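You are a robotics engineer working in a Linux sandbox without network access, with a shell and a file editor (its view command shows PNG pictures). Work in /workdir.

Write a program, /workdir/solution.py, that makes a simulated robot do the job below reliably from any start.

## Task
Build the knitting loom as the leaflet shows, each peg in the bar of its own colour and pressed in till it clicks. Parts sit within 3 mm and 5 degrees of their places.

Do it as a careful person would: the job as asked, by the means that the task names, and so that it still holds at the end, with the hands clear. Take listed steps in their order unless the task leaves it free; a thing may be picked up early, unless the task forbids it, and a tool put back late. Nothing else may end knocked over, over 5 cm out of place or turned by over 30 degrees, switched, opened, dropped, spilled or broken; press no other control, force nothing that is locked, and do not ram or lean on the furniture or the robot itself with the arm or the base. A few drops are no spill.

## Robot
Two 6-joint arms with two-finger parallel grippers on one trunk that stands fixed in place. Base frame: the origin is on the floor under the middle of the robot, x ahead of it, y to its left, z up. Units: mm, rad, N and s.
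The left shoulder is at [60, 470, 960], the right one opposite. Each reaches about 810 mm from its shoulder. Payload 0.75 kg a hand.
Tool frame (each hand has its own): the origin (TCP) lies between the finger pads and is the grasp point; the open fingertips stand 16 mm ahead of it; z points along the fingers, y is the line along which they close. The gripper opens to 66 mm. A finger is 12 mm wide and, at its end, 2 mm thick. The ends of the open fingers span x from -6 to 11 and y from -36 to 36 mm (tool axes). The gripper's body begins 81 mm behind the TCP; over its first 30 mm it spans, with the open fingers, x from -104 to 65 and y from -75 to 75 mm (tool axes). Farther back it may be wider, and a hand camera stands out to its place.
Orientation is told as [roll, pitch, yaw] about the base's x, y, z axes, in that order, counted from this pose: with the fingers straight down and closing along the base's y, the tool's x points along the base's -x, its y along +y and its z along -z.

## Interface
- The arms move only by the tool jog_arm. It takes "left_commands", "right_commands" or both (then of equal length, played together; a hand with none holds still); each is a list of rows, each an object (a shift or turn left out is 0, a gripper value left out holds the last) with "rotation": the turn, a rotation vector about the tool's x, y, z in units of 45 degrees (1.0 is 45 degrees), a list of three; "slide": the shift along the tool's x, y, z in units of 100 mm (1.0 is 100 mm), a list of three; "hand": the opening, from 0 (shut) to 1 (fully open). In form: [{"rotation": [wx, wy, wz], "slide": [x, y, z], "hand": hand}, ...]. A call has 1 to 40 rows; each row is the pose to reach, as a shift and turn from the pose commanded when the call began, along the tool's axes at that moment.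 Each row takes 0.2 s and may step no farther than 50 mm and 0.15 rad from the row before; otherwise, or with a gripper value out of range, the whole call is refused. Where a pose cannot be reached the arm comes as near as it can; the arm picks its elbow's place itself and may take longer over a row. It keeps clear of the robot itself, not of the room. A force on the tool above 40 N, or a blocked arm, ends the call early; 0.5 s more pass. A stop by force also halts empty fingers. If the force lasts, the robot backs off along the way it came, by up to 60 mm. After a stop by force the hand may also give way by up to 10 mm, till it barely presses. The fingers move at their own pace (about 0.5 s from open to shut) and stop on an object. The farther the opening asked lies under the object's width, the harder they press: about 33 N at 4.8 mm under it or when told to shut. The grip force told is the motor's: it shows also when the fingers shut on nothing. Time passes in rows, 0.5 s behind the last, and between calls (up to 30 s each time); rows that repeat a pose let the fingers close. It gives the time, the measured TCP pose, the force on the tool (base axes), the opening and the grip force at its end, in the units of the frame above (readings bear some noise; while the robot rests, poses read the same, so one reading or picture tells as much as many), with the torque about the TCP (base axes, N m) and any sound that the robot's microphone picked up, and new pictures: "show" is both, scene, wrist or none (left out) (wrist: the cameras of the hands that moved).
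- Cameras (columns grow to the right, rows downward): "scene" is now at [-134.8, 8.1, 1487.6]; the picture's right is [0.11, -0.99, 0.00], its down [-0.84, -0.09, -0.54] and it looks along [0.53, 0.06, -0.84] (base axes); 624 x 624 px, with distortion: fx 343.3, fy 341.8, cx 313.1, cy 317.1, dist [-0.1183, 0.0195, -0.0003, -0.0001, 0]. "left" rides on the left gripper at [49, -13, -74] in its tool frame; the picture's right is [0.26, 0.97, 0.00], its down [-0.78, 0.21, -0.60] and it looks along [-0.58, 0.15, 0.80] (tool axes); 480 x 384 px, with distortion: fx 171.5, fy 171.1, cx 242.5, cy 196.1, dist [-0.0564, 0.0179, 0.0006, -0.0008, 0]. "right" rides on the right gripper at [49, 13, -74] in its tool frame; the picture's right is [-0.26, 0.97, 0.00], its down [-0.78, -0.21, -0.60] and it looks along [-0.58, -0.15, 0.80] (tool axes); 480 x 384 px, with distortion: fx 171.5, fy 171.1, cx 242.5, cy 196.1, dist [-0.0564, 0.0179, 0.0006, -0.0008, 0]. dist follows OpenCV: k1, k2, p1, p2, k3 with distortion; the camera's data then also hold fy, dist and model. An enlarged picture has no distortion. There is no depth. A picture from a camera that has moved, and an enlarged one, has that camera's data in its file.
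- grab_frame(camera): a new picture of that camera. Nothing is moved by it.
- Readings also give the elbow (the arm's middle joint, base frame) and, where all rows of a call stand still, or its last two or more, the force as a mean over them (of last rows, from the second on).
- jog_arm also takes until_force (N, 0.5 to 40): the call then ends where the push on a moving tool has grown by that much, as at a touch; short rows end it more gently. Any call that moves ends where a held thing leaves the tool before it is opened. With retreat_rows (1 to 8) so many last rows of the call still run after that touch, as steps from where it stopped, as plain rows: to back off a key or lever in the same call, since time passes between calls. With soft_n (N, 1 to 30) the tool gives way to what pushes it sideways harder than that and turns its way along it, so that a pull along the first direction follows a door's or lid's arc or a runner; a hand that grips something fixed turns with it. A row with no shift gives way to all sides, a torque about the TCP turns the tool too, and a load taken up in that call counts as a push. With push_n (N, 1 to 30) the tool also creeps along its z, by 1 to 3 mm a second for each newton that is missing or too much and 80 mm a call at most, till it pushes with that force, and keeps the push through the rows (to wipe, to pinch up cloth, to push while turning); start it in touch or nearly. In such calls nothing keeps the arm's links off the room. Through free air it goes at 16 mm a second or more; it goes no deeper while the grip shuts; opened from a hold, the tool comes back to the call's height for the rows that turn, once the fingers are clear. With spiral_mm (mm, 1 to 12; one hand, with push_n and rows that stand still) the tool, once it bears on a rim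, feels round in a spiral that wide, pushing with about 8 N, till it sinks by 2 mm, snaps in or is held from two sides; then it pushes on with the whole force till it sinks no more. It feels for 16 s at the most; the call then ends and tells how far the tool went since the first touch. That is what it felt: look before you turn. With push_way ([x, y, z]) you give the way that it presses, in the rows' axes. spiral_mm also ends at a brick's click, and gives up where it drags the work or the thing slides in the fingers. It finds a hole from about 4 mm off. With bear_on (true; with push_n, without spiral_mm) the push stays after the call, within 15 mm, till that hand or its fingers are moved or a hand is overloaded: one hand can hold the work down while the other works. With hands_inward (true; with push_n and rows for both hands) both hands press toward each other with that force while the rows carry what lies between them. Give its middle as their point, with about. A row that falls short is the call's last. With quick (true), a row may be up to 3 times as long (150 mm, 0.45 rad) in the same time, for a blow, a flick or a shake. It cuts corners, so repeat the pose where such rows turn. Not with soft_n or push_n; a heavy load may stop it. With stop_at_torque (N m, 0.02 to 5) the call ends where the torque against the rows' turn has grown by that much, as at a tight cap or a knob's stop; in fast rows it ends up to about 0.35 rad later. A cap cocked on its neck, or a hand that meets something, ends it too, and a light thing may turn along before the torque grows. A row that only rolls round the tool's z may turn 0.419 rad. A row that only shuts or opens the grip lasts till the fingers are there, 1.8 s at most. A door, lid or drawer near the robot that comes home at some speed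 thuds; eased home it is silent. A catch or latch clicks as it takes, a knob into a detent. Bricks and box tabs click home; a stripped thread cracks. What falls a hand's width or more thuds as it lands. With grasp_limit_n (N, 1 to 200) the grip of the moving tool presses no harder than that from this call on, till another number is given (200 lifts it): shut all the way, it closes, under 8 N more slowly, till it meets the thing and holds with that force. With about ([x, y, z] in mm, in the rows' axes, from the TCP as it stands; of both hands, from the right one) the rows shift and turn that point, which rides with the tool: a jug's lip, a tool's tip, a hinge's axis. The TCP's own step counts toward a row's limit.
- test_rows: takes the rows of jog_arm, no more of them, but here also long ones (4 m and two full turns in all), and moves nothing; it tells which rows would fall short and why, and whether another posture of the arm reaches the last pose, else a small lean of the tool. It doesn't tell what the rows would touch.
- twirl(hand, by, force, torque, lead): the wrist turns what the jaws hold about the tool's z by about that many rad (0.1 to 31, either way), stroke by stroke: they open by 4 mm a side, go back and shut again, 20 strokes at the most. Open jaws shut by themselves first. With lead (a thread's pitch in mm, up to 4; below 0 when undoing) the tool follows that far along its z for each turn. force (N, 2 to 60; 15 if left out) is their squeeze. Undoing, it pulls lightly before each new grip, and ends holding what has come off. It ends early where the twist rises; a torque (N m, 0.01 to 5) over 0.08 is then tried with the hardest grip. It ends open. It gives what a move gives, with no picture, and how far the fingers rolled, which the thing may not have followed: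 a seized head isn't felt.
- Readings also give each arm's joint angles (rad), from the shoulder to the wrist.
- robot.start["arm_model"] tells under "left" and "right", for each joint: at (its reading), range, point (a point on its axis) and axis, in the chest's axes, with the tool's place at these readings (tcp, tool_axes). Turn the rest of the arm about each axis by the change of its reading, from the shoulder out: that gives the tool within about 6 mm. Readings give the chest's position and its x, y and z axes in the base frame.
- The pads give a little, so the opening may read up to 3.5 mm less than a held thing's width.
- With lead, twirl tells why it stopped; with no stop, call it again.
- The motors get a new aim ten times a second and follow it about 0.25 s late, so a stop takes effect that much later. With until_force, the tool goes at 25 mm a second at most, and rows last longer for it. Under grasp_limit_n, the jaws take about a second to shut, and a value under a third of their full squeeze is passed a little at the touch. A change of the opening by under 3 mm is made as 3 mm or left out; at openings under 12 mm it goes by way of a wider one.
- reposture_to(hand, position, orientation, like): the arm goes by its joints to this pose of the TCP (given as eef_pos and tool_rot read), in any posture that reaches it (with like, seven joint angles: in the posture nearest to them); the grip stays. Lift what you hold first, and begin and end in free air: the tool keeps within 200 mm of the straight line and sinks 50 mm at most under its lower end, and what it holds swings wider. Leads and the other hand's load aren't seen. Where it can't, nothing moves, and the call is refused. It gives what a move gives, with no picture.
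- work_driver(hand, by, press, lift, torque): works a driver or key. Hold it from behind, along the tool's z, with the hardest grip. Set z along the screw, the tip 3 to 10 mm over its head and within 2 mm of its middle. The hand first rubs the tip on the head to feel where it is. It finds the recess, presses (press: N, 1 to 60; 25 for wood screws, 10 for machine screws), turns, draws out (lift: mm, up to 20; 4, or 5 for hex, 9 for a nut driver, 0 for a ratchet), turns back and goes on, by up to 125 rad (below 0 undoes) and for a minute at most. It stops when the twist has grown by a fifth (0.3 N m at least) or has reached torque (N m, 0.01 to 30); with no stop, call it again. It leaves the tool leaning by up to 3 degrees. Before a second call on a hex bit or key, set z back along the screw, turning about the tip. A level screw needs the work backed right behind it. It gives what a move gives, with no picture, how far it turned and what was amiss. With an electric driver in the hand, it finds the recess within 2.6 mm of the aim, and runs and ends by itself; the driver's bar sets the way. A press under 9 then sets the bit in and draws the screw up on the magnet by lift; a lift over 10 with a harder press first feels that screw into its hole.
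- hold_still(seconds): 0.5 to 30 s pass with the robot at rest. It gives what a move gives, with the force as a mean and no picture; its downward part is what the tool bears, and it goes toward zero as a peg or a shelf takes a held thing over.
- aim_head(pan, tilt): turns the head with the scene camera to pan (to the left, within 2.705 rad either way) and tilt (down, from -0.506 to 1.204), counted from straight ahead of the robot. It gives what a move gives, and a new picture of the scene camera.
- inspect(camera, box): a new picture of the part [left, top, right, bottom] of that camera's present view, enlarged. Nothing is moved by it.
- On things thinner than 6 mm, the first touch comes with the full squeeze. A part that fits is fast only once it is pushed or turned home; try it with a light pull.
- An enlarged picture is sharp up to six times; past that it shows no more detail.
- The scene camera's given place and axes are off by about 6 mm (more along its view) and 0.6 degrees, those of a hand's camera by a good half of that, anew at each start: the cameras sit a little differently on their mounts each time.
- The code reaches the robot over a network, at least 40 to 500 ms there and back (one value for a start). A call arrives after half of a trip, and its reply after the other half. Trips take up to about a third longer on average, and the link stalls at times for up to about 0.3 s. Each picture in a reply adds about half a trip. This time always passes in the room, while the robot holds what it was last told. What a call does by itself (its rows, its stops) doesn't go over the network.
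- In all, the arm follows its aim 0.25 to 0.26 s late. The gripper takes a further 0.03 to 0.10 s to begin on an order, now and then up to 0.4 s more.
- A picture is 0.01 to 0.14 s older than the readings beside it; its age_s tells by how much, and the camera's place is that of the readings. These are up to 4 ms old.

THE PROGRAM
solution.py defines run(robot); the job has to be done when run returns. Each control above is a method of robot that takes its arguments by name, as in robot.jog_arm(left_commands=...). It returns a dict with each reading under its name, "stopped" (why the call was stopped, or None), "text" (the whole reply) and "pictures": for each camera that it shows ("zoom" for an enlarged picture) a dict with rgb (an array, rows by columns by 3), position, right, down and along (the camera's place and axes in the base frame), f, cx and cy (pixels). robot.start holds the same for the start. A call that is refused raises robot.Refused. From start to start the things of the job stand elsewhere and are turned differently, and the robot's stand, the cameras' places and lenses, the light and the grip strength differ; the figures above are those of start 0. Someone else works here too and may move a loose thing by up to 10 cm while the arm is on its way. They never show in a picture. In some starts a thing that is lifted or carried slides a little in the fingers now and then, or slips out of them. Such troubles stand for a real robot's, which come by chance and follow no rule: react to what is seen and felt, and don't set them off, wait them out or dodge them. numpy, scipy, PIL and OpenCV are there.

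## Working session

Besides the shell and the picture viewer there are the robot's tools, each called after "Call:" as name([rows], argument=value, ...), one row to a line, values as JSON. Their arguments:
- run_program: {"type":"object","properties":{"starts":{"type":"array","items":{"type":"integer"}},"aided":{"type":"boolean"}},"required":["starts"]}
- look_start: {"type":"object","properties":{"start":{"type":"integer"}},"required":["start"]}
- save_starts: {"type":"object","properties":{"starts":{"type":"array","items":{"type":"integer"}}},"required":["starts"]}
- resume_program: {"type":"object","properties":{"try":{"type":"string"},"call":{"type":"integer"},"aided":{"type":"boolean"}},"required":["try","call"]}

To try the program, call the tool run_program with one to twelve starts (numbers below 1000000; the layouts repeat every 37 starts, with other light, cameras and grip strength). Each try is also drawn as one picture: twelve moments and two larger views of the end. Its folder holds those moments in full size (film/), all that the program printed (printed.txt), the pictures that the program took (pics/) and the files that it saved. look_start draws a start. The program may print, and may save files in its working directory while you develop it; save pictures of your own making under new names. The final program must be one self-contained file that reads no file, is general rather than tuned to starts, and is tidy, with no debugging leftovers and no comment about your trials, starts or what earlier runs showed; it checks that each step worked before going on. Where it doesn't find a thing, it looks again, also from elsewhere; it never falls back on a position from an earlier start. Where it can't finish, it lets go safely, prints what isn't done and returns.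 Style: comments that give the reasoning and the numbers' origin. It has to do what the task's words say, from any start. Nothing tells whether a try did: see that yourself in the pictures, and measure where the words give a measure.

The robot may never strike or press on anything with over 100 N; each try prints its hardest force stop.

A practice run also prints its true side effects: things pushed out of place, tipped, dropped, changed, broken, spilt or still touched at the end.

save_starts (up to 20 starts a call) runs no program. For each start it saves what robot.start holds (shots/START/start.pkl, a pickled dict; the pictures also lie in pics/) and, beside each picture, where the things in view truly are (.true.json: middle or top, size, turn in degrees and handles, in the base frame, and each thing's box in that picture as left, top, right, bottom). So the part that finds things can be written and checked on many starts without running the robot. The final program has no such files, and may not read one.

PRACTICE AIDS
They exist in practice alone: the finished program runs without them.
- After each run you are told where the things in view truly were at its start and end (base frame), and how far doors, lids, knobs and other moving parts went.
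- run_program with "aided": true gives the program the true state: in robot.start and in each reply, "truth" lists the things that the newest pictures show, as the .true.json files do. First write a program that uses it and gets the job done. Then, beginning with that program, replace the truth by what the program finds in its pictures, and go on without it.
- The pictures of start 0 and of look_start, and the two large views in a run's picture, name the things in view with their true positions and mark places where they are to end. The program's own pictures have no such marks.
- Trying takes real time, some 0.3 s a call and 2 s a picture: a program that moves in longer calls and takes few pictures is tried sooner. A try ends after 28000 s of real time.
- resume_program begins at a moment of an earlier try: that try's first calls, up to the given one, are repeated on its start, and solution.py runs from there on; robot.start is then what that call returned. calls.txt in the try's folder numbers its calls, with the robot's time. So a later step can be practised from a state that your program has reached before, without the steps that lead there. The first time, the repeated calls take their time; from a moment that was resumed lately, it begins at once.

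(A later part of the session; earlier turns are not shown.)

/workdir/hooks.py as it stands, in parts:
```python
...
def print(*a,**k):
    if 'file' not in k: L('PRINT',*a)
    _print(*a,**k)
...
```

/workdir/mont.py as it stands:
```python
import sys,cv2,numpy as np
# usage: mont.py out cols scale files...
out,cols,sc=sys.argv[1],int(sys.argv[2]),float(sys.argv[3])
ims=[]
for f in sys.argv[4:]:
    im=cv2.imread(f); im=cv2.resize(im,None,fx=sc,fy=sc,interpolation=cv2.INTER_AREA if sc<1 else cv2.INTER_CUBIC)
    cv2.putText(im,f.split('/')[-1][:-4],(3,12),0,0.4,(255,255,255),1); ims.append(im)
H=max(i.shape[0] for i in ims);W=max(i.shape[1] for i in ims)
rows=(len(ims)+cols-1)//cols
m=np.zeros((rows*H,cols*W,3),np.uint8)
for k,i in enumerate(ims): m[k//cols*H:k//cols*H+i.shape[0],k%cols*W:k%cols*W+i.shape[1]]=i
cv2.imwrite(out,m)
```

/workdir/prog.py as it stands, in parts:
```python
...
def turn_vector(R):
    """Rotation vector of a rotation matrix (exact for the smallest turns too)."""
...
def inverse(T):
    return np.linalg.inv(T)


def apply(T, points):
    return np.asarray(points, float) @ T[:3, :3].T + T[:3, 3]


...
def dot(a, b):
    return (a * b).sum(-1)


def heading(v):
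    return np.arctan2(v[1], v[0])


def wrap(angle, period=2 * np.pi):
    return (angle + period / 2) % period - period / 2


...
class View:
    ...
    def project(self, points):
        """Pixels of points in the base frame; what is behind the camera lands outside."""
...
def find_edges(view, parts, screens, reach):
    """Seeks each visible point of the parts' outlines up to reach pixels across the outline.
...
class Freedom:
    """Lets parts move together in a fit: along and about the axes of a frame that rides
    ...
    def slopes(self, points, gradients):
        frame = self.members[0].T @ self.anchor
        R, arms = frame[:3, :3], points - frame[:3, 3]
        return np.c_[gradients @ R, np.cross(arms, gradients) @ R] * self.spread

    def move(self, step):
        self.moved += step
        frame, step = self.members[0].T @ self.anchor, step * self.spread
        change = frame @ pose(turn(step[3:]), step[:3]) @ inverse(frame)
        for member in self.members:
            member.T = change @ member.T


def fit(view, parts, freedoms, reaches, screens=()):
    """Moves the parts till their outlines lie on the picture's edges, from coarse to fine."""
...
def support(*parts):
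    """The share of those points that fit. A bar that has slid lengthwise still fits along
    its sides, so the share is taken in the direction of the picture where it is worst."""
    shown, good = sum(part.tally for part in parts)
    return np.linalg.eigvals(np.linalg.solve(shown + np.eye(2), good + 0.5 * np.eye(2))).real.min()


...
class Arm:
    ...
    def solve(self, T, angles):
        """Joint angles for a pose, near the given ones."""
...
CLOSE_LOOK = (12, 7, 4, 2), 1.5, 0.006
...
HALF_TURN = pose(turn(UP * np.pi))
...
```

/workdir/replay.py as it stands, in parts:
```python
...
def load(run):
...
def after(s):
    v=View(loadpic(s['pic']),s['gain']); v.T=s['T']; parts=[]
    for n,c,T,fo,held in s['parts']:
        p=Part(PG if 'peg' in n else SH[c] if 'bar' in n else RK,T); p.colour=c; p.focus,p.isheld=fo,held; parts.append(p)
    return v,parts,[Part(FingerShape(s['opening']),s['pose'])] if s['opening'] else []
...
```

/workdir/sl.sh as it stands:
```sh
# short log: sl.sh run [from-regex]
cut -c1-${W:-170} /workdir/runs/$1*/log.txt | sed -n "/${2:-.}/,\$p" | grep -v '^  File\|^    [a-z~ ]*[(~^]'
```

```bash
cd /workdir && W=150 sh sl.sh 032_start12 | grep  'check_bars\|PRINT\|^pick_bar' | sed -n '28,200p' | cut -c1-70 | paste - - | head -30;  W=190 sh sl.sh 032_start12 '^lay_bar c90' | head -85
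```

```text
pick_bar c401 t638 pink bar	      check_bars [1] 3.37 2.84 111.37 250.74 
pick_bar c440 t697 pink bar	      check_bars [1] 3.54 1.84 111.17 250.66 
pick_bar c465 t737 pink bar	      check_bars [1] 3.76 1.54 112.36 251.24 
pick_bar c488 t772 pink bar	      check_bars [1] 3.97 1.70 112.50 251.25 
pick_bar c527 t831 pink bar	      check_bars [1] 4.18 1.86 111.75 250.96 
pick_bar c559 t881 pink bar	      check_bars [1] 4.49 1.88 111.23 250.78 
pick_bar c589 t927 pink bar	      check_bars [1] 4.80 2.06 111.37 250.83 
pick_bar c612 t962 pink bar	      check_bars [1, 2] 4.63 0.58 110.98 250.90 
pick_bar c648 t1019 yellow bar	      check_bars [1, 2, 3] 5.51 0.51 0.15 250.89 
pick_bar c679 t1070 purple bar	      check_bars [1, 2, 3, 4] 5.11 0.57 0.15 0.21 
PRINT The loom is built: four bars joined and twelve pegs clicked in.	
lay_bar c90 t155 left
 v027 c93 l wide w OK [15.4 19.6  1.6  0.7  3.1 -1.5] tealbarb 238:0.99 pinkbarb 199:0.93  grip [ 7.4  0.  20. ] [ -9.   0. -57.]
 v028 c95 l close w OK [15.3 19.3  1.8  0.8  3.1 -1.5] tealbarb 121:0.93 pinkbarb 200:0.99  grip [ 7.4  0.  20.1] [ -9.   0. -57.]
      miss 2.18 h6.4 a0.5 F[ 1. -3.  2.] w18.9 lag[-1.2  2.7 -7. ] 
 v029 c97 l close w OK [15.2 19.3  1.9  0.8  3.1 -1.5] tealbarb 128:0.89 pinkbarb 198:0.96  grip [ 7.4  0.  20.1] [ -9.   0. -57.]
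      miss 0.65 h5.5 a0.1 F[ 1. -1.  3.] w18.9 lag[-1.4  3.  -6.7] 
 v030 c99 l close w OK [15.2 19.2  1.9  0.9  3.1 -1.5] tealbarb 126:0.97 pinkbarb 200:0.97  grip [ 7.4  0.  20.1] [ -9.   0. -57.]
      miss 0.65 h1.5 a0.4 F[ 0. -1.  6.] w18.9 lag[-1.4  3.  -6.7] 
survey c101 t172
 v031 c104 h wide z OK [ 2.4  0.6 -4.9 -0.3  0.4 -0.5] tealbarb 312:0.82 pinkbarb 319:0.97 yellowbb 316:0.94 purplebb 323:0.97 racka 1708:0.90  
 v032 c105 h close z OK [ 2.8  0.7 -5.4 -0.5  0.4 -0.5] tealbarb 304:0.93 pinkbarb 317:0.91 yellowbb 163:0.97 purplebb 0:0.50 racka 726:0.84  
      check_bars [1, 2] 1.18 1.18 98.29 251.35 
pick_bar c105 t178 yellow bar
      choose_bar_grasp right [-10.07   0.    21.53] z[ 0.3   0.   -0.96] y[0. 1. 0.] True strain 0.0 
 v033 c108 r wide w OK [14.9  8.1  2.8  2.1  0.9  1.1] yellowbb 314:0.99  
 v034 c110 r close w OK [15.   8.2  2.8  1.9  0.9  1. ] yellowbb 314:0.99  
      miss 0.50 h20.1 a0.2 F[2. 2. 3.] w31.9 lag[-1.9  2.5  3.5] 
 v035 c112 r close w OK [15.3  8.   2.6  2.   0.8  1. ] yellowbb 308:0.94  
      seek_held 215:0.97 [-4.54  0.02 22.53] x[-54.73   0.27  16.98] z[-16.98  -0.15 -54.73] w19.3 
lay_bar c115 t196 right
 v036 c118 r wide w OK [14.4  7.4  1.4  1.2  1.2  1.1] pinkbarb 233:0.89 yellowbb 216:0.95  grip [-3.3 -0.6 25.1] [-20.   2. -54.]
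 v037 c120 r close w OK [14.8  7.4  2.1  1.3  1.   1.1] pinkbarb 236:0.90 yellowbb 217:0.92  grip [-3.3 -0.8 25.1] [-20.   2. -54.]
      miss 0.57 h22.3 a0.6 F[1. 4. 3.] w19.3 lag[-1.   3.6  8.5] 
 v038 c122 r close w OK [15.3  7.6  1.8  1.2  0.8  1. ] pinkbarb 230:0.93 yellowbb 217:0.93  grip [-3.2 -1.  25. ] [-20.   3. -54.]
      miss 2.26 h12.5 a1.7 F[2. 4. 3.] w19.3 lag[-1.   3.6  8.5] 
 v039 c125 r close w OK [15.3  7.7  1.8  1.2  0.7  1. ] pinkbarb 230:0.91 yellowbb 217:0.91  grip [-3.3 -1.  25.2] [-20.   3. -54.]
      miss 0.36 h21.8 a0.4 F[0. 3. 2.] w19.3 lag[-1.   3.8  8.6] 
 v040 c127 r close w OK [15.8  7.9  2.   1.3  0.7  1. ] pinkbarb 224:0.93 yellowbb 218:0.89  grip [-3.3 -1.1 25.1] [-20.   3. -54.]
      miss 1.93 h13.0 a0.7 F[1. 4. 3.] w19.3 lag[-1.   3.8  8.6] 
 v041 c130 r close w OK [15.7  7.9  2.2  1.4  0.8  1. ] pinkbarb 232:0.93 yellowbb 217:0.89  grip [-3.3 -1.1 25.1] [-20.   3. -54.]
      miss 0.97 h21.9 a0.4 F[1. 4. 4.] w19.3 lag[-0.8  3.8  8.8] 
 v042 c132 r close w OK [15.7  7.9  2.2  1.4  0.7  1. ] pinkbarb 232:0.78 yellowbb 218:0.87  grip [-3.2 -1.  25. ] [-20.   3. -54.]
      miss 1.23 h22.0 a0.4 F[1. 4. 2.] w19.3 lag[-1.3  3.5  8.8] 
 v043 c134 r close w OK [15.7  8.   2.2  1.5  0.7  1. ] pinkbarb 230:0.82 yellowbb 217:0.90  grip [-3.2 -1.1 25. ] [-20.   3. -54.]
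      miss 0.93 h21.5 a0.2 F[2. 3. 2.] w19.3 lag[-0.8  3.7  9.1] 
 v044 c136 r close w OK [15.6  7.6  1.2  1.9  0.6  1. ] pinkbarb 224:0.72 yellowbb 217:0.90  grip [-3.2 -1.1 25. ] [-20.   3. -54.]
      miss 0.87 h16.7 a1.0 F[-4. -6.  6.] w19.3 lag[-0.8  3.7  9.1] 
 v045 c139 r close w OK [15.7  7.2  2.2  1.8  0.7  1. ] pinkbarb 241:0.83 yellowbb 216:0.90  grip [-3.3 -0.9 25.1] [-20.   3. -54.]
      miss 1.72 h23.8 a0.5 F[2. 4. 3.] w19.3 lag[-0.9  4.   8.8] 
 v046 c141 r close w OK [15.7  7.1  2.4  1.8  0.8  1. ] pinkbarb 231:0.90 yellowbb 217:0.92  grip [-3.3 -1.  25.2] [-20.   3. -54.]
      miss 0.99 h21.5 a0.2 F[2. 3. 3.] w19.3 lag[-1.4  3.8  9.1] 
 v047 c143 r close w OK [15.7  7.2  2.3  1.8  0.9  1. ] pinkbarb 235:0.83 yellowbb 217:0.91  grip [-3.3 -1.  25.2] [-20.   3. -54.]
      miss 0.78 h22.6 a0.1 F[2. 4. 2.] w19.3 lag[-1.4  3.5  8.9] 
 v048 c145 r close w OK [15.8  7.2  2.3  1.7  0.8  1. ] pinkbarb 227:0.88 yellowbb 217:0.91  grip [-3.3 -1.  25.2] [-20.   3. -54.]
      miss 1.68 h18.0 a0.6 F[-2. -1.  6.] w19.3 lag[-1.4  3.5  8.9] 
 v049 c148 r close w OK [15.7  7.3  2.3  1.8  0.9  1. ] pinkbarb 234:0.82 yellowbb 217:0.91  grip [-3.3 -1.  25.2] [-20.   3. -54.]
      miss 0.34 h22.7 a0.1 F[2. 4. 3.] w19.3 lag[-1.5  3.3  8.6] 
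 v050 c150 r close w OK [15.8  7.2  2.4  1.8  0.8  1. ] pinkbarb 229:0.85 yellowbb 217:0.91  grip [-3.3 -1.1 25.1] [-20.   3. -54.]
      miss 1.53 h18.0 a0.6 F[1. 4. 7.] w19.3 lag[-1.5  3.3  8.6] 
 v051 c153 r close w OK [15.7  7.4  2.3  1.7  0.9  1. ] pinkbarb 234:0.94 yellowbb 217:0.91  grip [-3.3 -1.  25.2] [-20.   3. -54.]
      miss 1.00 h21.3 a0.4 F[2. 4. 2.] w19.3 lag[-1.4  3.9  8.9] 
 v052 c155 r close w OK [15.7  7.3  2.4  1.7  0.9  1. ] pinkbarb 237:0.84 yellowbb 217:0.92  grip [-3.3 -1.1 25.1] [-20.   3. -54.]
      miss 0.77 h23.0 a0.2 F[1. 3. 2.] w19.3 lag[-1.7  3.7  8.5] 
 v053 c157 r close w OK [16.1  7.3  2.3  1.6  0.9  0.9] pinkbarb 227:0.94 yellowbb 217:0.93  grip [-3.3 -1.2 25.1] [-20.   3. -54.]
      miss 1.69 h10.7 a0.4 F[-1. -0.  2.] w19.3 lag[-1.7  3.7  8.5] 
PRINT Looking again: the yellow bar does not go into its place.
survey c158 t260
 v054 c162 h wide z OK [ 2.1  0.6 -5.3 -0.3  0.4 -0.3] tealbarb 313:0.80 pinkbarb 318:0.97 purplebb 322:0.95 racka 1702:0.90  
 v055 c163 h close z OK [ 2.5  0.7 -6.  -0.4  0.3 -0.3] tealbarb 305:0.93 pinkbarb 319:0.92 purplebb 0:0.50 racka 724:0.84 ODD racka 724:0.84 
      check_bars [1] 1.58 3.74 444.11 252.17 
      choose_aside 352.0 -80.0 -25.4 
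lay_bar c163 t267 right
      locate [ 9.4  7.6 -1.6 -0.6  1.9  1.4] (2.8s)
 v056 c168 r wide w OK [ 9.5  7.6 -1.6 -0.6  1.9  1.4] yellowbb 221:0.93  grip [-3.  -0.2 26.6] [-21.   1. -53.]
 v057 c170 r close w OK [ 9.5  7.6 -1.6 -0.6  1.9  1.4] yellowbb 220:0.91  grip [-2.9 -0.3 26.6] [-22.   1. -53.]
      miss 1.56 h6.5 a0.2 F[0. 4. 2.] w19.3 lag[-1.7  3.2  3.6] 
 v058 c172 r close w OK [ 9.5  7.6 -1.6 -0.6  1.9  1.4] yellowbb 207:0.90  grip [-2.9 -0.1 26.6] [-22.   0. -53.]
      miss 1.79 h0.3 a0.6 F[1. 3. 4.] w19.3 lag[-1.7  3.2  3.6] 
survey c174 t287
 v059 c177 h wide z OK [ 1.6  1.1 -5.3 -0.3  0.4 -0.4] tealbarb 313:0.79 pinkbarb 319:0.97 yellowbb 318:0.97 purplebb 323:0.94 racka 1702:0.91  
 v060 c178 h close z OK [ 2.1  1.1 -6.  -0.4  0.3 -0.5] tealbarb 305:0.93 pinkbarb 319:0.91 yellowbb 47:0.96 purplebb 0:0.50 racka 721:0.85 ODD racka 721:0.85 
      check_bars [1] 1.34 3.75 114.86 252.12 
pick_bar c178 t292 pink bar
      choose_bar_grasp left [ 3.  0. 20.] z[ 0.  0. -1.] y[0. 1. 0.] True strain 0.0 
      locate [12.1 18.3  2.7  0.   3.  -2.3] (2.8s)
 v061 c183 l wide w OK [13.  17.7  2.8  0.4  3.  -2. ] pinkbarb 323:0.99  
 v062 c185 l close w OK [13.  17.6  2.3  0.5  3.  -2. ] pinkbarb 323:0.98  
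      miss 1.14 h21.8 a0.2 F[ 1. -2.  3.] w31.9 lag[-0.9  2.5 -7.2] 
 v063 c187 l close w OK [13.1 17.4  2.2  0.5  3.  -2. ] pinkbarb 291:0.99  
      seek_held 203:0.99 [ 4.15 -0.02 17.71] x[-57.3   -0.42   0.05] z[ -0.05   0.18 -57.3 ] w18.9 
lay_bar c190 t313 left
 v064 c193 l wide w OK [12.7 17.   2.9  0.3  2.9 -2. ] tealbarb 214:0.99 pinkbarb 203:0.99  grip [ 4.1 -0.  17.7] [ -0.   0. -57.]
 v065 c195 l close w OK [12.7 16.9  2.7  0.4  2.9 -1.9] tealbarb 140:0.94 pinkbarb 203:0.97  grip [ 4.1  0.  17.7] [ -0.   0. -57.]
      miss 0.90 h6.4 a0.5 F[ 0. -2.  3.] w18.9 lag[-2.   2.9 -6.7] 
 v066 c197 l close w OK [12.8 16.9  2.6  0.4  2.9 -2. ] tealbarb 140:0.88 pinkbarb 203:0.97  grip [ 4.1  0.  17.7] [ -0.   0. -57.]
```

```bash
cd /workdir && cat > /tmp/rel.py <<'E'
exec(open('/workdir/replay.py').read())
for run in sys.argv[1:]:
  S=load(run); last=None
  def rel(s):
    d={n:T for n,c,T,f,h in s['parts']}
    if 'teal bar' not in d or 'pink bar' not in d: return None
    t,p=d['teal bar'],d['pink bar']
    if t[0,0]<0: t=t@HALF_TURN
    R=inverse(t)@p
    return np.array([R[0,3],R[1,3]+90,np.degrees(wrap(heading(R[:3,0]),np.pi)),R[2,3]])
  for i,s in enumerate(S):
    r=rel(s)
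    if r is None or abs(r[:2]).max()>10: continue
    if s['pre']['side'] and any(h and n=='pink bar' for n,c,T,f,h in s['parts']): last=(i+1,r)
    if not s['pre']['side']:
        if s['pre']['look']==CLOSE_LOOK: print(run,'hand',last,'head',i+1,prev,r); last=None
        else: prev=r[:3]
E
python3 /tmp/rel.py 032_start12 032_start2
```

```text
032_start12 hand (30, array([ 0.49, -0.18,  0.26,  1.54])) head 32 [-0.34  0.65 -0.41] [-0.14  0.93 -0.32  0.  ]
032_start12 hand None head 55 [-1.96  2.77  0.55] [-1.83  3.09  0.68  0.  ]
032_start12 hand None head 60 [-1.9   2.78  0.6 ] [-1.84  3.1   0.69 -0.  ]
032_start12 hand (69, array([0.53, 0.29, 0.09, 1.7 ])) head 71 [ 0.39  0.95 -0.54] [ 0.53  1.3  -0.46  0.  ]
032_start12 hand (78, array([0.05, 0.4 , 0.16, 0.34])) head 80 [-0.17  1.23  0.14] [0.05 1.57 0.26 0.  ]
032_start12 hand (92, array([-0.52,  0.9 , -0.1 ,  0.15])) head 94 [-0.62  1.69 -0.16] [-0.43  2.03 -0.07  0.  ]
032_start12 hand (101, array([0.21, 0.3 , 0.16, 0.59])) head 103 [-0.08  0.94  0.03] [0.2  1.33 0.11 0.  ]
032_start12 hand (111, array([-0.24,  0.46, -0.1 ,  0.73])) head 113 [-0.32  1.03 -0.15] [-0.07  1.4  -0.05  0.  ]
032_start12 hand (121, array([-0.09,  0.69,  0.17,  0.54])) head 123 [-0.5   1.48  0.04] [-0.28  1.84  0.13  0.  ]
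032_start12 hand (141, array([-0.1 ,  0.16,  0.06,  0.29])) head 143 [-0.52  0.87 -0.32] [-0.31  1.24 -0.26  0.  ]
032_start12 hand (156, array([0.12, 0.81, 0.19, 1.23])) head 158 [ 0.04  2.22 -0.43] [ 0.29  2.57 -0.35  0.  ]
032_start12 hand (165, array([0.29, 0.66, 0.  , 0.16])) head 167 [ 0.07  1.44 -0.06] [0.32 1.82 0.02 0.  ]
032_start12 hand (173, array([-0.32,  0.12, -0.15,  0.7 ])) head 175 [-0.7   1.01 -0.27] [-0.42  1.38 -0.18  0.  ]
032_start12 hand (188, array([-0.39,  0.55,  0.03,  0.04])) head 190 [-0.75  1.27 -0.16] [-0.48  1.66 -0.03  0.  ]
032_start12 hand (200, array([-0.03,  0.48,  0.11,  0.06])) head 202 [-0.32  1.35  0.1 ] [-0.06  1.7   0.2   0.  ]
032_start12 hand (211, array([0.19, 0.18, 0.28, 1.03])) head 213 [-0.    1.22  0.33] [ 0.22  1.58  0.38 -0.  ]
032_start12 hand (219, array([0.33, 0.47, 0.39, 0.42])) head 221 [-0.09  1.46  0.19] [0.15 1.82 0.31 0.  ]
032_start12 hand (233, array([0.13, 0.19, 0.05, 1.29])) head 235 [-0.05 -0.86  0.04] [ 0.18 -0.48  0.11  0.  ]
032_start12 hand None head 247 [-0.97 -0.6  -0.17] [-0.76 -0.27 -0.09 -0.  ]
032_start12 hand None head 264 [-1.16 -0.58 -0.12] [-0.98 -0.26 -0.05 -0.  ]
032_start12 hand None head 383 [-0.47 -0.57 -0.14] [-0.59 -0.19 -0.08 -0.  ]
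032_start2 hand (27, array([-0.61,  0.24, -0.17,  0.34])) head 29 [0.27 0.89 0.09] [0.42 1.1  0.16 0.  ]
032_start2 hand None head 39 [1.11 0.32 0.81] [1.24 0.51 0.9  0.  ]
032_start2 hand None head 56 [-0.28 -0.33 -0.16] [-0.19 -0.22 -0.04  0.  ]
032_start2 hand None head 171 [ 1.2  -0.51 -0.21] [ 1.64 -0.18 -0.   -0.  ]
```

```bash
cd /workdir && W=190 sh sl.sh 032_start12 '^pick_bar c559' | head -130 | cut -c1-165 | grep -v TEXT | sed -n '1,4p;22,100p'
```

```text
pick_bar c559 t881 pink bar
      choose_bar_grasp left [ 3.  0. 20.] z[ 0.  0. -1.] y[0. 1. 0.] True strain 0.0 
 v203 c562 l wide w OK [10.2 14.4  2.5  0.6  2.9 -1.6] pinkbarb 324:0.98  
 v204 c564 l close w OK [10.3 14.6  2.3  0.6  2.9 -1.6] pinkbarb 323:0.98  
 v213 c589 h close z OK [-0.9 -1.  -5.9 -0.5  0.3 -0.1] tealbarb 301:0.92 pinkbarb 316:0.91 yellowbb 60:0.97 purplebb 0:0.50 racka 774:0.85 ODD racka 774:0.85 
      check_bars [1] 4.49 1.88 111.23 250.78 
pick_bar c589 t927 pink bar
      choose_bar_grasp left [ 3.  0. 20.] z[ 0.  0. -1.] y[0. 1. 0.] True strain 0.0 
 v214 c592 l wide w OK [10.1 14.3  2.4  0.6  3.  -1.5] pinkbarb 323:0.98  
 v215 c594 l close w OK [10.1 14.3  2.1  0.6  2.9 -1.5] pinkbarb 322:0.98  
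      miss 0.58 h22.5 a0.4 F[ 1. -2.  3.] w31.9 lag[ 0.   2.5 -7. ] 
 v216 c596 l close w OK [10.1 14.3  2.2  0.6  2.9 -1.5] pinkbarb 294:0.99  
      seek_held 204:0.99 [ 2.4   0.01 16.58] x[-57.3   -0.45  -0.09] z[  0.09  -0.25 -57.3 ] w18.9 
lay_bar c599 t944 left
 v217 c602 l wide w OK [10.1 14.1  2.4  0.5  2.9 -1.5] tealbarb 200:0.96 pinkbarb 204:0.98  grip [ 2.4  0.  16.6] [  0.  -0. -57.]
 v218 c604 l close w OK [10.1 14.   2.4  0.6  3.  -1.5] tealbarb 141:0.90 pinkbarb 204:0.98  grip [ 2.4  0.  16.6] [  0.  -0. -57.]
      miss 0.70 h6.7 a0.2 F[ 1. -3.  3.] w18.9 lag[-0.5  3.1 -6.2] 
 v219 c606 l close w OK [10.1 14.   2.4  0.6  3.  -1.5] tealbarb 129:0.88 pinkbarb 204:0.99  grip [ 2.4  0.1 16.6] [  0.  -0. -57.]
      miss 0.84 h0.5 a0.4 F[ 0. -1.  2.] w18.9 lag[-0.5  3.1 -6.2] 
survey c608 t957
 v220 c611 h wide z OK [-1.6 -1.3 -5.1 -0.4  0.4 -0. ] tealbarb 312:0.79 pinkbarb 318:0.98 yellowbb 318:0.98 purplebb 322:0.96 racka 1706:0.90  
 v221 c612 h close z OK [-1.1 -1.3 -6.1 -0.5  0.3 -0.1] tealbarb 301:0.90 pinkbarb 318:0.93 yellowbb 61:0.96 purplebb 0:0.50 racka 775:0.85  
      check_bars [1] 4.80 2.06 111.37 250.83 
pick_bar c612 t962 pink bar
      choose_bar_grasp left [ 3.  0. 20.] z[ 0.  0. -1.] y[0. 1. 0.] True strain 0.0 
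 v222 c615 l wide w OK [10.  14.2  2.2  0.6  3.  -1.4] pinkbarb 324:0.99  
 v223 c617 l close w OK [ 9.9 14.1  2.2  0.5  3.  -1.4] pinkbarb 322:0.98  
      miss 0.95 h22.6 a0.2 F[ 1. -2.  4.] w31.9 lag[ 0.3  2.4 -6.6] 
 v224 c619 l close w OK [ 9.9 14.1  2.2  0.5  2.9 -1.4] pinkbarb 292:0.99  
      seek_held 202:0.99 [ 3.71 -0.03 17.85] x[-57.3   -0.08   0.05] z[ -0.05   0.2  -57.3 ] w18.9 
lay_bar c622 t980 left
 v225 c625 l wide w OK [ 9.8 14.1  2.4  0.5  2.9 -1.4] tealbarb 212:0.96 pinkbarb 202:0.98  grip [ 3.7 -0.  17.8] [ -0.   0. -57.]
 v226 c627 l close w OK [ 9.8 14.   2.3  0.6  2.9 -1.4] tealbarb 142:0.92 pinkbarb 202:0.99  grip [ 3.7  0.  17.8] [ -0.   0. -57.]
      miss 2.12 h5.3 a0.4 F[ 1. -2.  3.] w18.9 lag[-0.9  2.6 -6.2] 
 v227 c629 l close w OK [ 9.8 13.9  2.3  0.6  2.9 -1.4] tealbarb 145:0.86 pinkbarb 201:0.99  grip [ 3.7  0.  17.8] [ -0.   0. -57.]
      miss 1.15 h6.5 a0.1 F[ 0. -2.  3.] w18.9 lag[-0.6  3.  -6.4] 
 v228 c631 l close w OK [ 9.7 14.   2.3  0.7  2.9 -1.4] tealbarb 139:0.88 pinkbarb 202:0.99  grip [ 3.7  0.  17.8] [ -0.   0. -57.]
      miss 1.05 h6.0 a0.2 F[ 0. -2.  2.] w18.9 lag[-0.8  2.7 -6.4] 
 v229 c633 l close w OK [ 9.8 13.9  2.2  0.7  2.9 -1.4] tealbarb 136:0.94 pinkbarb 201:0.97  grip [ 3.7  0.  17.9] [ -0.   0. -57.]
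      miss 1.11 h4.8 a0.1 F[ 2. -2.  3.] w18.9 lag[-0.4  2.2 -5.8] 
 v230 c635 l close w OK [ 9.8 13.9  2.1  0.7  2.9 -1.4] tealbarb 140:0.96 pinkbarb 201:0.99  grip [ 3.7  0.  17.9] [ -0.   0. -57.]
      miss 1.10 h6.2 a0.1 F[ 0. -2.  2.] w18.9 lag[-0.7  2.6 -6. ] 
 v231 c637 l close w OK [ 9.7 13.9  2.1  0.8  2.9 -1.4] tealbarb 136:0.88 pinkbarb 202:0.99  grip [ 3.7  0.  17.9] [ -0.   0. -57.]
      miss 0.98 h0.7 a0.2 F[ 0. -2.  3.] w18.9 lag[-0.7  2.6 -6. ] 
 v232 c640 l close w OK [ 9.8 13.9  2.   0.8  2.9 -1.4] tealbarb 141:0.90 pinkbarb 201:0.99  grip [ 3.7  0.  17.9] [ -0.   0. -57.]
      miss 0.59 h5.4 a0.1 F[ 1. -2.  4.] w18.9 lag[-0.6  2.9 -5.7] 
 v233 c642 l close w OK [ 9.8 14.   1.9  0.9  2.9 -1.4] tealbarb 133:0.98 pinkbarb 201:0.99  grip [ 3.7  0.  17.9] [ -0.   0. -57.]
      miss 0.25 h1.3 a0.2 F[ 0. -2.  2.] w18.9 lag[-0.6  2.9 -5.7] 
survey c644 t1013
 v234 c647 h wide z OK [-2.  -1.1 -5.  -0.3  0.4 -0.1] tealbarb 313:0.80 pinkbarb 319:0.97 yellowbb 318:0.98 purplebb 323:0.95 racka 1706:0.90  
 v235 c648 h close z OK [-1.3 -1.  -6.1 -0.5  0.3 -0.1] tealbarb 300:0.91 pinkbarb 317:0.91 yellowbb 62:0.97 purplebb 0:0.50 racka 775:0.84  
      check_bars [1, 2] 4.63 0.58 110.98 250.90 
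pick_bar c648 t1019 yellow bar
      choose_bar_grasp right [-1.93  0.   21.53] z[-0.3   0.   -0.96] y[-0. -1.  0.] True strain 0.0 
 v236 c651 r wide w OK [11.4  7.2  2.9  2.2  1.2  1.5] yellowbb 283:0.99  
 v237 c653 r close w OK [11.5  7.   2.6  2.2  1.3  1.4] yellowbb 284:0.99  
      miss 0.91 h22.1 a0.2 F[2. 3. 4.] w32.2 lag[-1.4  2.5  3.1] 
 v238 c655 r close w OK [11.4  6.8  2.4  2.3  1.1  1.4] yellowbb 290:0.95  
      seek_held 200:0.98 [ 6.54 -0.02 19.12] x[ 54.79  -0.09 -16.78] z[-16.78  -0.25 -54.79] w18.9 
lay_bar c658 t1038 right
 v239 c661 r wide w OK [9.3 4.9 1.1 1.2 1.  1.5] pinkbarb 237:0.91 yellowbb 201:0.91  grip [ 6.8 -0.8 19. ] [-17.   3. -55.]
 v240 c663 r close w OK [9.4 4.9 1.6 1.4 1.1 1.5] pinkbarb 214:0.76 yellowbb 193:0.90  grip [ 6.9 -0.9 19. ] [-17.   3. -55.]
      miss 1.30 h22.9 a0.3 F[1. 3. 3.] w18.9 lag[-1.   3.4  8.3] 
 v241 c665 r close w OK [9.5 4.9 2.1 1.5 1.1 1.5] pinkbarb 213:0.85 yellowbb 194:0.91  grip [ 6.8 -0.9 19. ] [-17.   3. -55.]
      miss 0.91 h21.2 a0.1 F[1. 4. 3.] w18.9 lag[-1.  4.  9.] 
 v242 c667 r close w OK [9.5 4.9 2.2 1.5 1.  1.5] pinkbarb 210:0.95 yellowbb 201:0.90  grip [ 6.8 -1.  19. ] [-17.   3. -55.]
      miss 0.65 h23.0 a0.7 F[2. 4. 4.] w18.9 lag[-1.3  3.8  8.6] 
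 v243 c669 r close w OK [9.5 4.9 2.  1.5 0.9 1.5] pinkbarb 200:0.98 yellowbb 200:0.95  grip [ 6.7 -1.1 19. ] [-17.   4. -55.]
      miss 0.79 h12.9 a1.0 F[2. 5. 2.] w18.9 lag[-1.3  3.8  8.6] 
 v244 c671 r close w OK [9.7 5.  2.  1.5 1.  1.5] pinkbarb 190:0.94 yellowbb 189:0.97  grip [ 6.7 -1.  19.1] [-17.   3. -55.]
      miss 0.95 h3.9 a0.7 F[2. 4. 2.] w18.9 lag[-1.3  3.8  8.6] 
 v245 c673 r close w OK [9.9 5.2 2.  1.5 1.1 1.5] pinkbarb 189:0.88 yellowbb 189:0.97  grip [ 6.7 -1.  19. ] [-17.   3. -55.]
      miss 1.14 h0.9 a0.7 F[-1. -4.  5.] w18.9 lag[-1.3  3.8  8.6] 
survey c675 t1063
 v246 c678 h wide z OK [-1.7 -0.9 -5.8 -0.4  0.3 -0.1] tealbarb 260:0.76 pinkbarb 264:0.95 yellowbb 287:0.96 purplebb 323:0.95 racka 1702:0.90  
 v247 c679 h close z OK [-1.2 -0.8 -6.3 -0.6  0.3 -0.1] tealbarb 249:0.96 pinkbarb 262:0.92 yellowbb 276:0.97 purplebb 0:0.50 racka 779:0.84 ODD racka 779:0.84 
      check_bars [1, 2, 3] 5.51 0.51 0.15 250.89 
pick_bar c679 t1070 purple bar
      choose_bar_grasp left [-10.78   0.    21.71] z[ 0.43  0.   -0.9 ] y[0. 1. 0.] True strain 4.2 
 v248 c682 l wide w OK [ 9.7 16.9  2.9 -1.2  2.1 -1.6] purplebb 290:0.98  
 v249 c684 l close w OK [ 9.6 16.9  1.9 -1.5  2.  -1.7] purplebb 296:0.99  
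      miss 0.62 h20.0 a0.6 F[ 3. -2.  2.] w31.9 lag[ 0.9  2.9 -3.6] 
 v250 c686 l close w OK [ 9.5 16.7  1.8 -1.5  2.1 -1.7] purplebb 294:0.89  
```

```bash
cd /workdir && python3 mont.py m.png 2 1 runs/032_start12/v219.jpg runs/032_start12/v233.jpg runs/032_start12/v221.jpg runs/032_start12/v243.jpg
```

```text
(no output)
```

View /workdir/m.png

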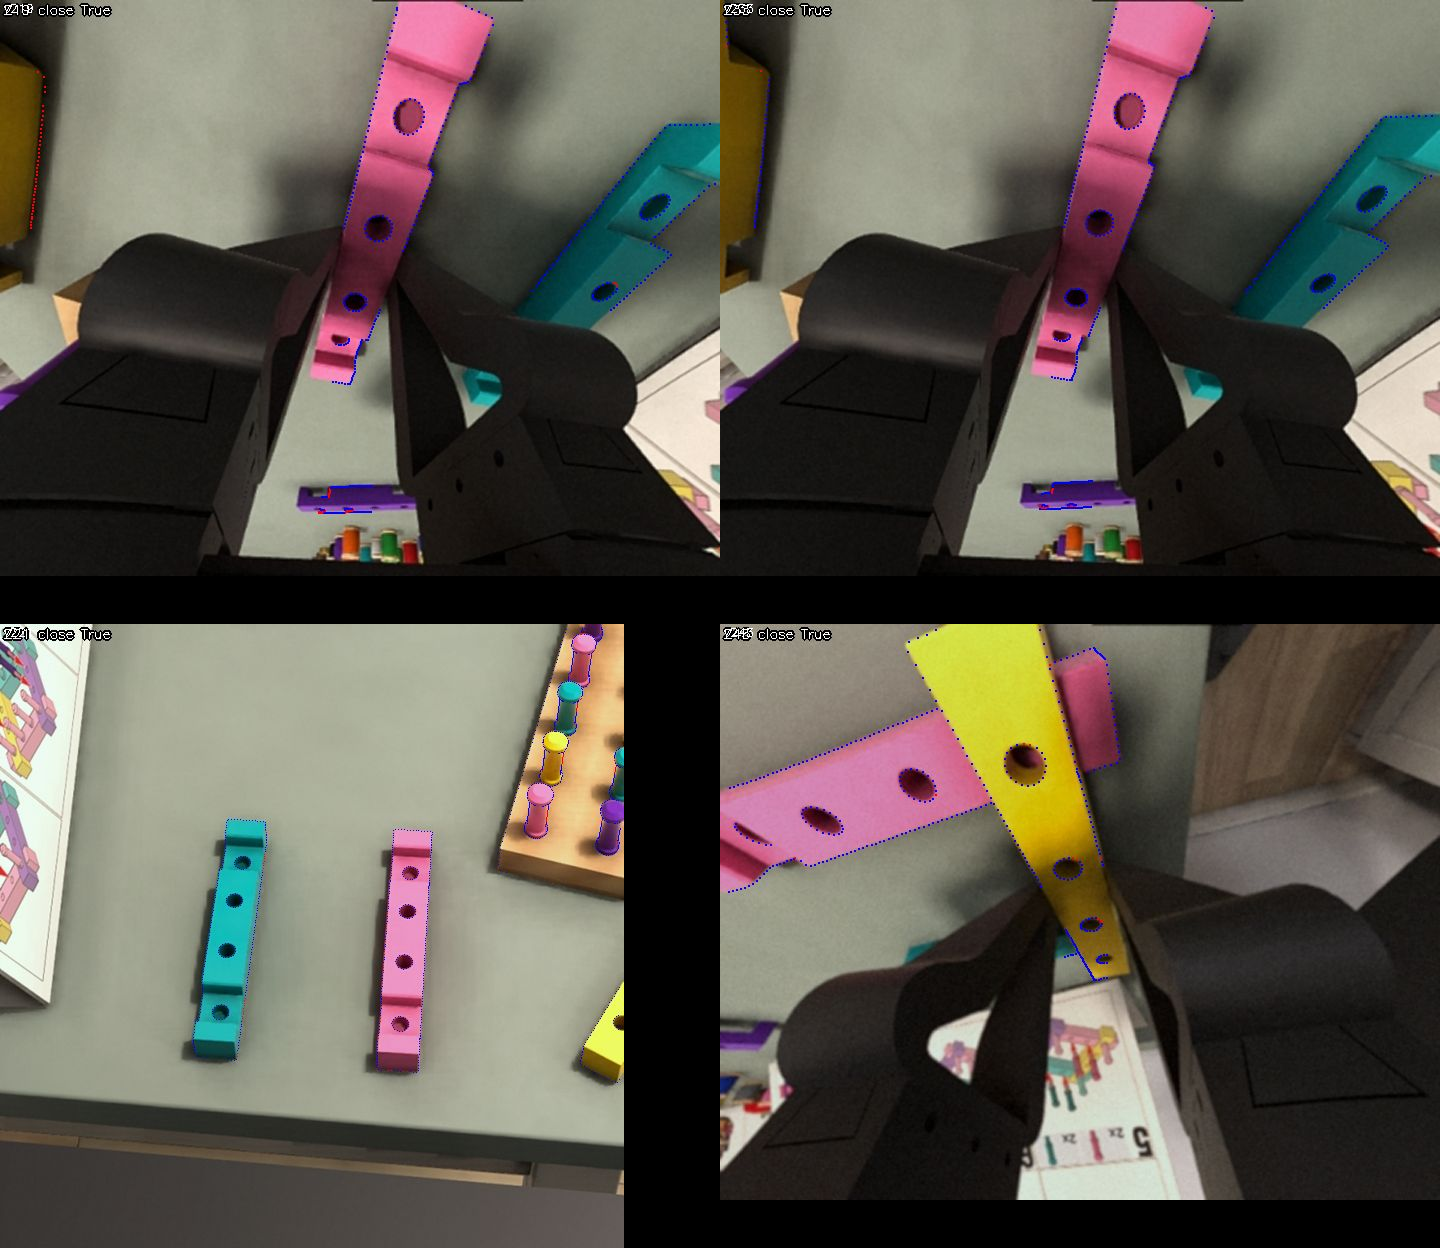

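```bash
cd /workdir && cat > /tmp/rel2.py <<'E'
exec(open('/workdir/replay.py').read())
S=load('032_start12')
for k in (30,69,78,92,101,111,121,141,156,165,173,188,200,211,219,227,229,230,231,232,233):
    s=S[k-1]; v,parts,scr=after(s); d={p.name:p for p in parts}; t,p=d['teal bar'],d['pink bar']
    def rel():
        T=t.T if t.T[0,0]>0 else t.T@HALF_TURN; R=inverse(T)@p.T
        return np.r_[R[0,3],R[1,3]+90,R[2,3],np.degrees(turn_vector(R[:3,:3] if R[0,0]>0 else (R@HALF_TURN)[:3,:3]))]
    r0=rel(); c0=apply(inverse(v.T),[t.middle,p.middle])
    uv=v.project(np.array([apply(t.T,(-45 if t.T[0,0]>0 else 45,0,9)),apply(p.T,(-45 if p.T[0,0]>0 else 45,0,9))]))
    fit(v,[t,p],[Freedom([t],[5,5,5,.05,.05,.05]),Freedom([p],[5,5,5,.05,.05,.05])],(4,2,2),scr)
    print(k,r0,'free',rel(),'uv',uv.ravel().round(1),'%.2f'%support(t))
E
python3 /tmp/rel2.py
```

```text
30 [ 0.49 -0.18  1.54  0.23  0.01  0.26] free [ 0.39  0.05  0.23  1.   -0.12  0.17] uv [447.2 131.4 275.8  69.1] 0.93
69 [ 0.53  0.29  1.7  -0.01  0.12  0.09] free [ 0.2   0.31  0.53  0.83 -0.2  -0.14] uv [434.8 131.3 273.   72.8] 0.98
78 [ 0.05  0.4   0.34  0.08 -0.16  0.16] free [ 0.02  0.7  -1.29  1.09 -0.28  0.13] uv [433.6 134.2 272.3  74.6] 0.91
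92 [-0.52  0.9   0.15  0.45  0.14 -0.1 ] free [-0.63  1.01 -0.65  0.95  0.04 -0.17] uv [431.8 133.  271.9  74.3] 0.88
101 [0.21 0.3  0.59 0.14 0.01 0.16] free [ 0.29  0.52 -0.57  0.84 -0.05  0.21] uv [437.  133.2 273.2  72.6] 0.95
111 [-0.24  0.46  0.73  0.28 -0.03 -0.1 ] free [-0.1   0.68 -0.44  0.95 -0.   -0.  ] uv [427.1 130.6 271.3  73.2] 0.88
121 [-0.09  0.69  0.54  0.14 -0.03  0.17] free [-0.09  0.85 -0.52  0.81 -0.1   0.18] uv [434.6 135.2 271.9  75.8] 0.95
141 [-0.1   0.16  0.29  0.23  0.15  0.06] free [ 0.19  0.32 -0.29  0.56  0.32  0.25] uv [435.5 134.2 272.4  74.6] 0.88
156 [ 0.12  0.81  1.23 -0.03  0.05  0.19] free [ 0.13  1.01  0.31  0.52 -0.02  0.2 ] uv [431.6 133.9 271.2  76.1] 0.93
165 [ 0.29  0.66  0.16 -0.08  0.02  0.  ] free [ 0.2   0.88 -1.2   0.73 -0.1  -0.06] uv [432.9 133.  271.7  75.1] 0.91
173 [-0.32  0.12  0.7   0.3   0.   -0.15] free [-0.41  0.28 -0.46  1.   -0.1  -0.22] uv [426.6 131.7 270.9  74.4] 0.90
188 [-0.39  0.55  0.04  0.38  0.17  0.03] free [-0.34  0.7  -0.84  0.93  0.15  0.07] uv [425.6 134.1 270.5  76.8] 0.92
200 [-0.03  0.48  0.06 -0.   -0.16  0.11] free [-0.05  0.66 -1.05  0.69 -0.24  0.09] uv [437.6 135.8 272.9  75. ] 0.95
211 [0.19 0.18 1.03 0.22 0.16 0.28] free [ 0.28  0.36 -0.09  0.9   0.13  0.33] uv [433.  134.5 272.5  74.7] 0.85
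219 [0.33 0.47 0.42 0.04 0.04 0.39] free [ 0.29  0.76 -1.04  0.95 -0.1   0.35] uv [435.8 137.7 271.9  77.6] 0.88
227 [-0.64 -0.89  6.43  0.09 -0.06 -0.05] free [-0.57 -0.82  5.4   0.69 -0.07 -0.01] uv [426.  130.9 272.   73.9] 0.87
229 [-0.66  0.82  4.72  0.03 -0.1  -0.07] free [-0.44  0.91  3.81  0.57 -0.01  0.06] uv [426.2 131.1 272.1  73.9] 0.94
230 [ 0.31 -1.05  6.16 -0.09  0.03  0.02] free [ 0.15 -1.01  5.45  0.34 -0.11 -0.09] uv [428.  129.9 272.2  73.9] 0.93
231 [-0.24  0.87  0.63  0.13  0.12  0.14] free [-0.32  1.03 -0.47  0.85  0.01  0.1 ] uv [433.3 133.1 272.2  73.9] 0.91
232 [-0.15 -0.53  5.43  0.06 -0.   -0.04] free [-0.26 -0.5   4.75  0.48 -0.12 -0.12] uv [427.6 130.6 272.2  73.9] 0.90
233 [0.13 0.19 1.29 0.16 0.01 0.05] free [ 0.22  0.38  0.43  0.67 -0.02  0.12] uv [433.8 132.2 272.2  73.9] 0.98
```

```bash
cd /workdir && sed -n '604,610p;640,646p' runs/032_start12/calls.txt | cut -c1-260; python3 - <<'E'
exec(open('/workdir/replay.py').read())
S=load('032_start12')
for k in (213,214,215,216,220,221,222,223,224,234,235):
    s=S[k-1]; d={n:T for n,c,T,f,h in s['parts']}
    print(k,*['%s %.2f %.2f %.2f'%(n,*d[n][:2,3],np.degrees(heading(d[n][:3,0]))) for n in('teal bar','pink bar','yellow bar','rack')])
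E
```

```text
604 951.4 s grab_frame
605 952.5 s jog_arm
606 952.6 s grab_frame
607 954.5 s jog_arm
608 956.7 s jog_arm
609 958.9 s jog_arm
610 962.5 s jog_arm
640 1008.0 s grab_frame
641 1009.3 s jog_arm
642 1009.4 s grab_frame
643 1011.2 s jog_arm
644 1013.4 s jog_arm
645 1015.6 s jog_arm
646 1019.2 s jog_arm
213 teal bar 347.21 130.45 1.59 pink bar 349.89 42.06 1.97 yellow bar 351.99 -85.74 -25.76 rack 506.98 -54.18 -10.31
214 teal bar 347.21 130.45 1.59 pink bar 349.88 41.70 1.97 yellow bar 351.99 -85.74 -25.76 rack 506.98 -54.18 -10.31
215 teal bar 347.21 130.45 1.59 pink bar 349.82 41.45 1.86 yellow bar 351.99 -85.74 -25.76 rack 506.98 -54.18 -10.31
216 teal bar 347.21 130.45 1.59 pink bar 349.69 41.24 1.79 yellow bar 351.99 -85.74 -25.76 rack 506.98 -54.18 -10.31
220 teal bar 347.25 130.61 1.71 pink bar 349.82 42.10 1.90 yellow bar 352.00 -86.14 -25.86 rack 507.08 -54.51 -10.32
221 teal bar 346.93 130.19 1.63 pink bar 349.59 42.05 1.94 yellow bar 351.85 -85.94 -25.70 rack 506.79 -54.31 -10.28
222 teal bar 346.93 130.19 1.63 pink bar 349.61 41.68 1.95 yellow bar 351.85 -85.94 -25.70 rack 506.79 -54.31 -10.28
223 teal bar 346.93 130.19 1.63 pink bar 349.67 41.52 1.87 yellow bar 351.85 -85.94 -25.70 rack 506.79 -54.31 -10.28
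224 teal bar 346.93 130.19 1.63 pink bar 349.53 41.24 1.81 yellow bar 351.85 -85.94 -25.70 rack 506.79 -54.31 -10.28
234 teal bar 347.08 130.89 1.67 pink bar 349.68 40.07 1.71 yellow bar 351.65 -85.91 -25.91 rack 506.76 -54.39 -10.37
235 teal bar 346.73 130.43 1.59 pink bar 349.41 39.99 1.70 yellow bar 351.48 -85.74 -25.78 rack 506.44 -54.21 -10.33
```

```bash
cd /workdir && cat > /tmp/rel3.py <<'E'
exec(open('/workdir/replay.py').read())
def resid(v,parts,scr):
    index,local,pixel,normal,found=find_edges(v,parts,scr,2)
    T=np.array([p.T for p in parts])[index]; uv=v.project(np.einsum('nij,nj->ni',T[:,:3,:3],local)+T[:,:3,3]); r=-dot(uv-pixel,normal)
    return index,local,r,found,normal
for run,ks in(('032_start12',(30,69,92,121,200,219,233)),('032_start2',(27,))):
  S=load(run)
  for k in ks:
    s=S[k-1]; v,parts,scr=after(s); d={p.name:p for p in parts}; t,p=d['teal bar'],d['pink bar']
    index,local,r,found,normal=resid(v,[t,p],scr)
    out=''
    for i in(0,1):
        m=(index==i)&found&(abs(r)<1.5); rim=np.hypot(abs(abs(local[:,0])-30)-15,local[:,1])<4.3
        for nm,q in(('rim',rim),('bottom',~rim&(local[:,2]<.1)),('top',~rim&(local[:,2]>17.9)&(abs(local[:,0])<65.9)),('end',~rim&(abs(local[:,0])>65.9))):
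            out+=' %s %d:%.2f'%(nm,(m&q).sum(),r[m&q].mean() if (m&q).any() else 0)
        out+=' |'
    print(k,out)
E
python3 /tmp/rel3.py
```

```text
30  rim 40:0.06 bottom 51:-0.12 top 21:-0.03 end 1:0.60 | rim 69:0.16 bottom 42:-0.03 top 42:0.07 end 7:0.06 |
69  rim 40:-0.01 bottom 48:-0.25 top 20:-0.00 end 9:0.27 | rim 71:0.17 bottom 42:-0.04 top 41:0.03 end 7:-0.02 |
92  rim 40:0.06 bottom 47:-0.22 top 19:0.02 end 10:0.29 | rim 71:0.24 bottom 42:-0.05 top 40:0.05 end 10:0.04 |
121  rim 40:0.06 bottom 46:-0.21 top 18:0.06 end 9:0.21 | rim 69:0.15 bottom 42:-0.06 top 41:0.03 end 11:-0.03 |
200  rim 40:0.04 bottom 46:-0.23 top 18:0.07 end 7:0.28 | rim 69:0.17 bottom 41:-0.06 top 42:0.05 end 8:-0.00 |
219  rim 40:0.07 bottom 44:-0.21 top 17:0.00 end 8:0.28 | rim 68:0.17 bottom 41:-0.02 top 42:0.05 end 13:-0.05 |
233  rim 40:-0.01 bottom 45:-0.20 top 19:0.04 end 9:0.23 | rim 69:0.16 bottom 42:-0.05 top 40:0.04 end 9:0.03 |
27  rim 40:-0.02 bottom 39:-0.15 top 23:0.06 end 0:0.00 | rim 60:0.15 bottom 57:-0.01 top 42:0.03 end 31:-0.03 |
```

```bash
cd /workdir && cat > /tmp/rel4.py <<'E'
exec(open('/workdir/replay.py').read())
def fit2(view, parts, freedoms, reaches, screens=(),sw=.5):
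    swell=np.zeros(len(parts))
    for reach in reaches:
        index, local, pixel, normal, found = find_edges(view, parts, screens, reach)
        member = [np.array([part in freedom.members for part in parts])[index, None] for freedom in freedoms]
        rim=np.hypot(abs(abs(local[:,0])-30)-15,local[:,1])<4.3
        own=(index[:,None]==np.arange(len(parts)))*sw*~rim[:,None]
        for softening in (2.0, 1.4, 1.0):
            T = np.array([part.T for part in parts])[index]
            points = np.einsum("nij,nj->ni", T[:, :3, :3], local) + T[:, :3, 3]
            shown = view.project(points)
            miss = dot(shown - pixel, normal)+own@swell
            gradients = np.stack([dot(view.project(points + 0.01 * axis) - shown, normal) * 100 for axis in np.eye(3)], 1)
            J = np.hstack([f.slopes(points, gradients) * m for f, m in zip(freedoms, member)]+[own])
            scatter = max(0.25, reach / 6) * softening
            weight = found / (1 + (miss / scatter) ** 2) / (3 * scatter) ** 2
            step = -np.linalg.solve(J.T @ (J * weight[:, None]) + np.eye(J.shape[1]), J.T @ (weight * miss) + np.concatenate([f.moved for f in freedoms]+[swell]))
            for freedom, piece in zip(freedoms, step[:-len(parts)].reshape(-1, 6)): freedom.move(piece)
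            swell+=step[-len(parts):]
    return swell*sw
for run,ks in(('032_start12',(30,69,78,92,101,121,200,219,233)),('032_start2',(27,))):
  S=load(run)
  for k in ks:
    out=''
    for sw,lin in((0.001,0),(1,0),(0.001,1)):
        s=S[k-1]; v,parts,scr=after(s); d={p.name:p for p in parts}; t,p=d['teal bar'],d['pink bar']
        if lin: v.image=(np.clip(v.image,0,300)/160)**2.2*160/1.6
        def rel():
            T=t.T if t.T[0,0]>0 else t.T@HALF_TURN; R=inverse(T)@p.T
            return np.r_[R[0,3],R[1,3]+90,R[2,3],np.degrees(turn_vector(R[:3,:3] if R[0,0]>0 else (R@HALF_TURN)[:3,:3]))[0]]
        w=fit2(v,[t,p],[Freedom([t],[5,5,5,.05,.05,.05]),Freedom([p],[5,5,5,.05,.05,.05])],(4,2,2),scr,sw)
        out+=' %s %s'%(rel(),w if sw==1 else '')
    print(k,out)
E
python3 /tmp/rel4.py
```

```text
30  [0.39 0.05 0.23 1.  ]  [0.79 0.92 0.81 0.31] [-0.36  0.07] [0.18 1.4  1.24 0.39] 
69  [0.2  0.31 0.53 0.83]  [ 0.61  1.17  1.56 -0.42] [-0.4  -0.02] [0.23 1.7  1.17 0.11] 
78  [ 0.02  0.7  -1.29  1.09]  [-0.15  1.14  0.09 -0.2 ] [-0.39 -0.04] [-0.36  1.78 -0.11  0.24] 
92  [-0.63  1.01 -0.65  0.95]  [-0.59  1.63  0.45 -0.17] [-0.36  0.  ] [-0.74  2.29  0.45 -0.01] 
101  [ 0.29  0.52 -0.57  0.84]  [ 0.25  0.95  0.39 -0.1 ] [-0.3  -0.01] [-0.22  1.52  0.53  0.1 ] 
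121  [-0.09  0.85 -0.52  0.81]  [ 0.18  1.52  0.11 -0.14] [-0.3  -0.07] [ 0.11  2.07  0.42 -0.01] 
200  [-0.04  0.66 -1.05  0.69]  [ 0.01  1.25  0.17 -0.59] [-0.38 -0.05] [-0.05  1.92  0.1  -0.27] 
219  [ 0.29  0.76 -1.04  0.95]  [ 0.14  1.23  0.33 -0.34] [-0.37 -0.04] [ 0.05  2.11 -0.42  0.45] 
233  [0.22 0.38 0.43 0.67]  [ 0.28  0.94  1.55 -0.46] [-0.37 -0.02] [-0.12  1.51  1.15  0.27] 
27  [-0.08  0.39  0.08  0.18]  [-0.23  0.83  0.28 -0.13] [-0.17 -0.  ] [-0.01  1.46  1.06 -0.48] 
```

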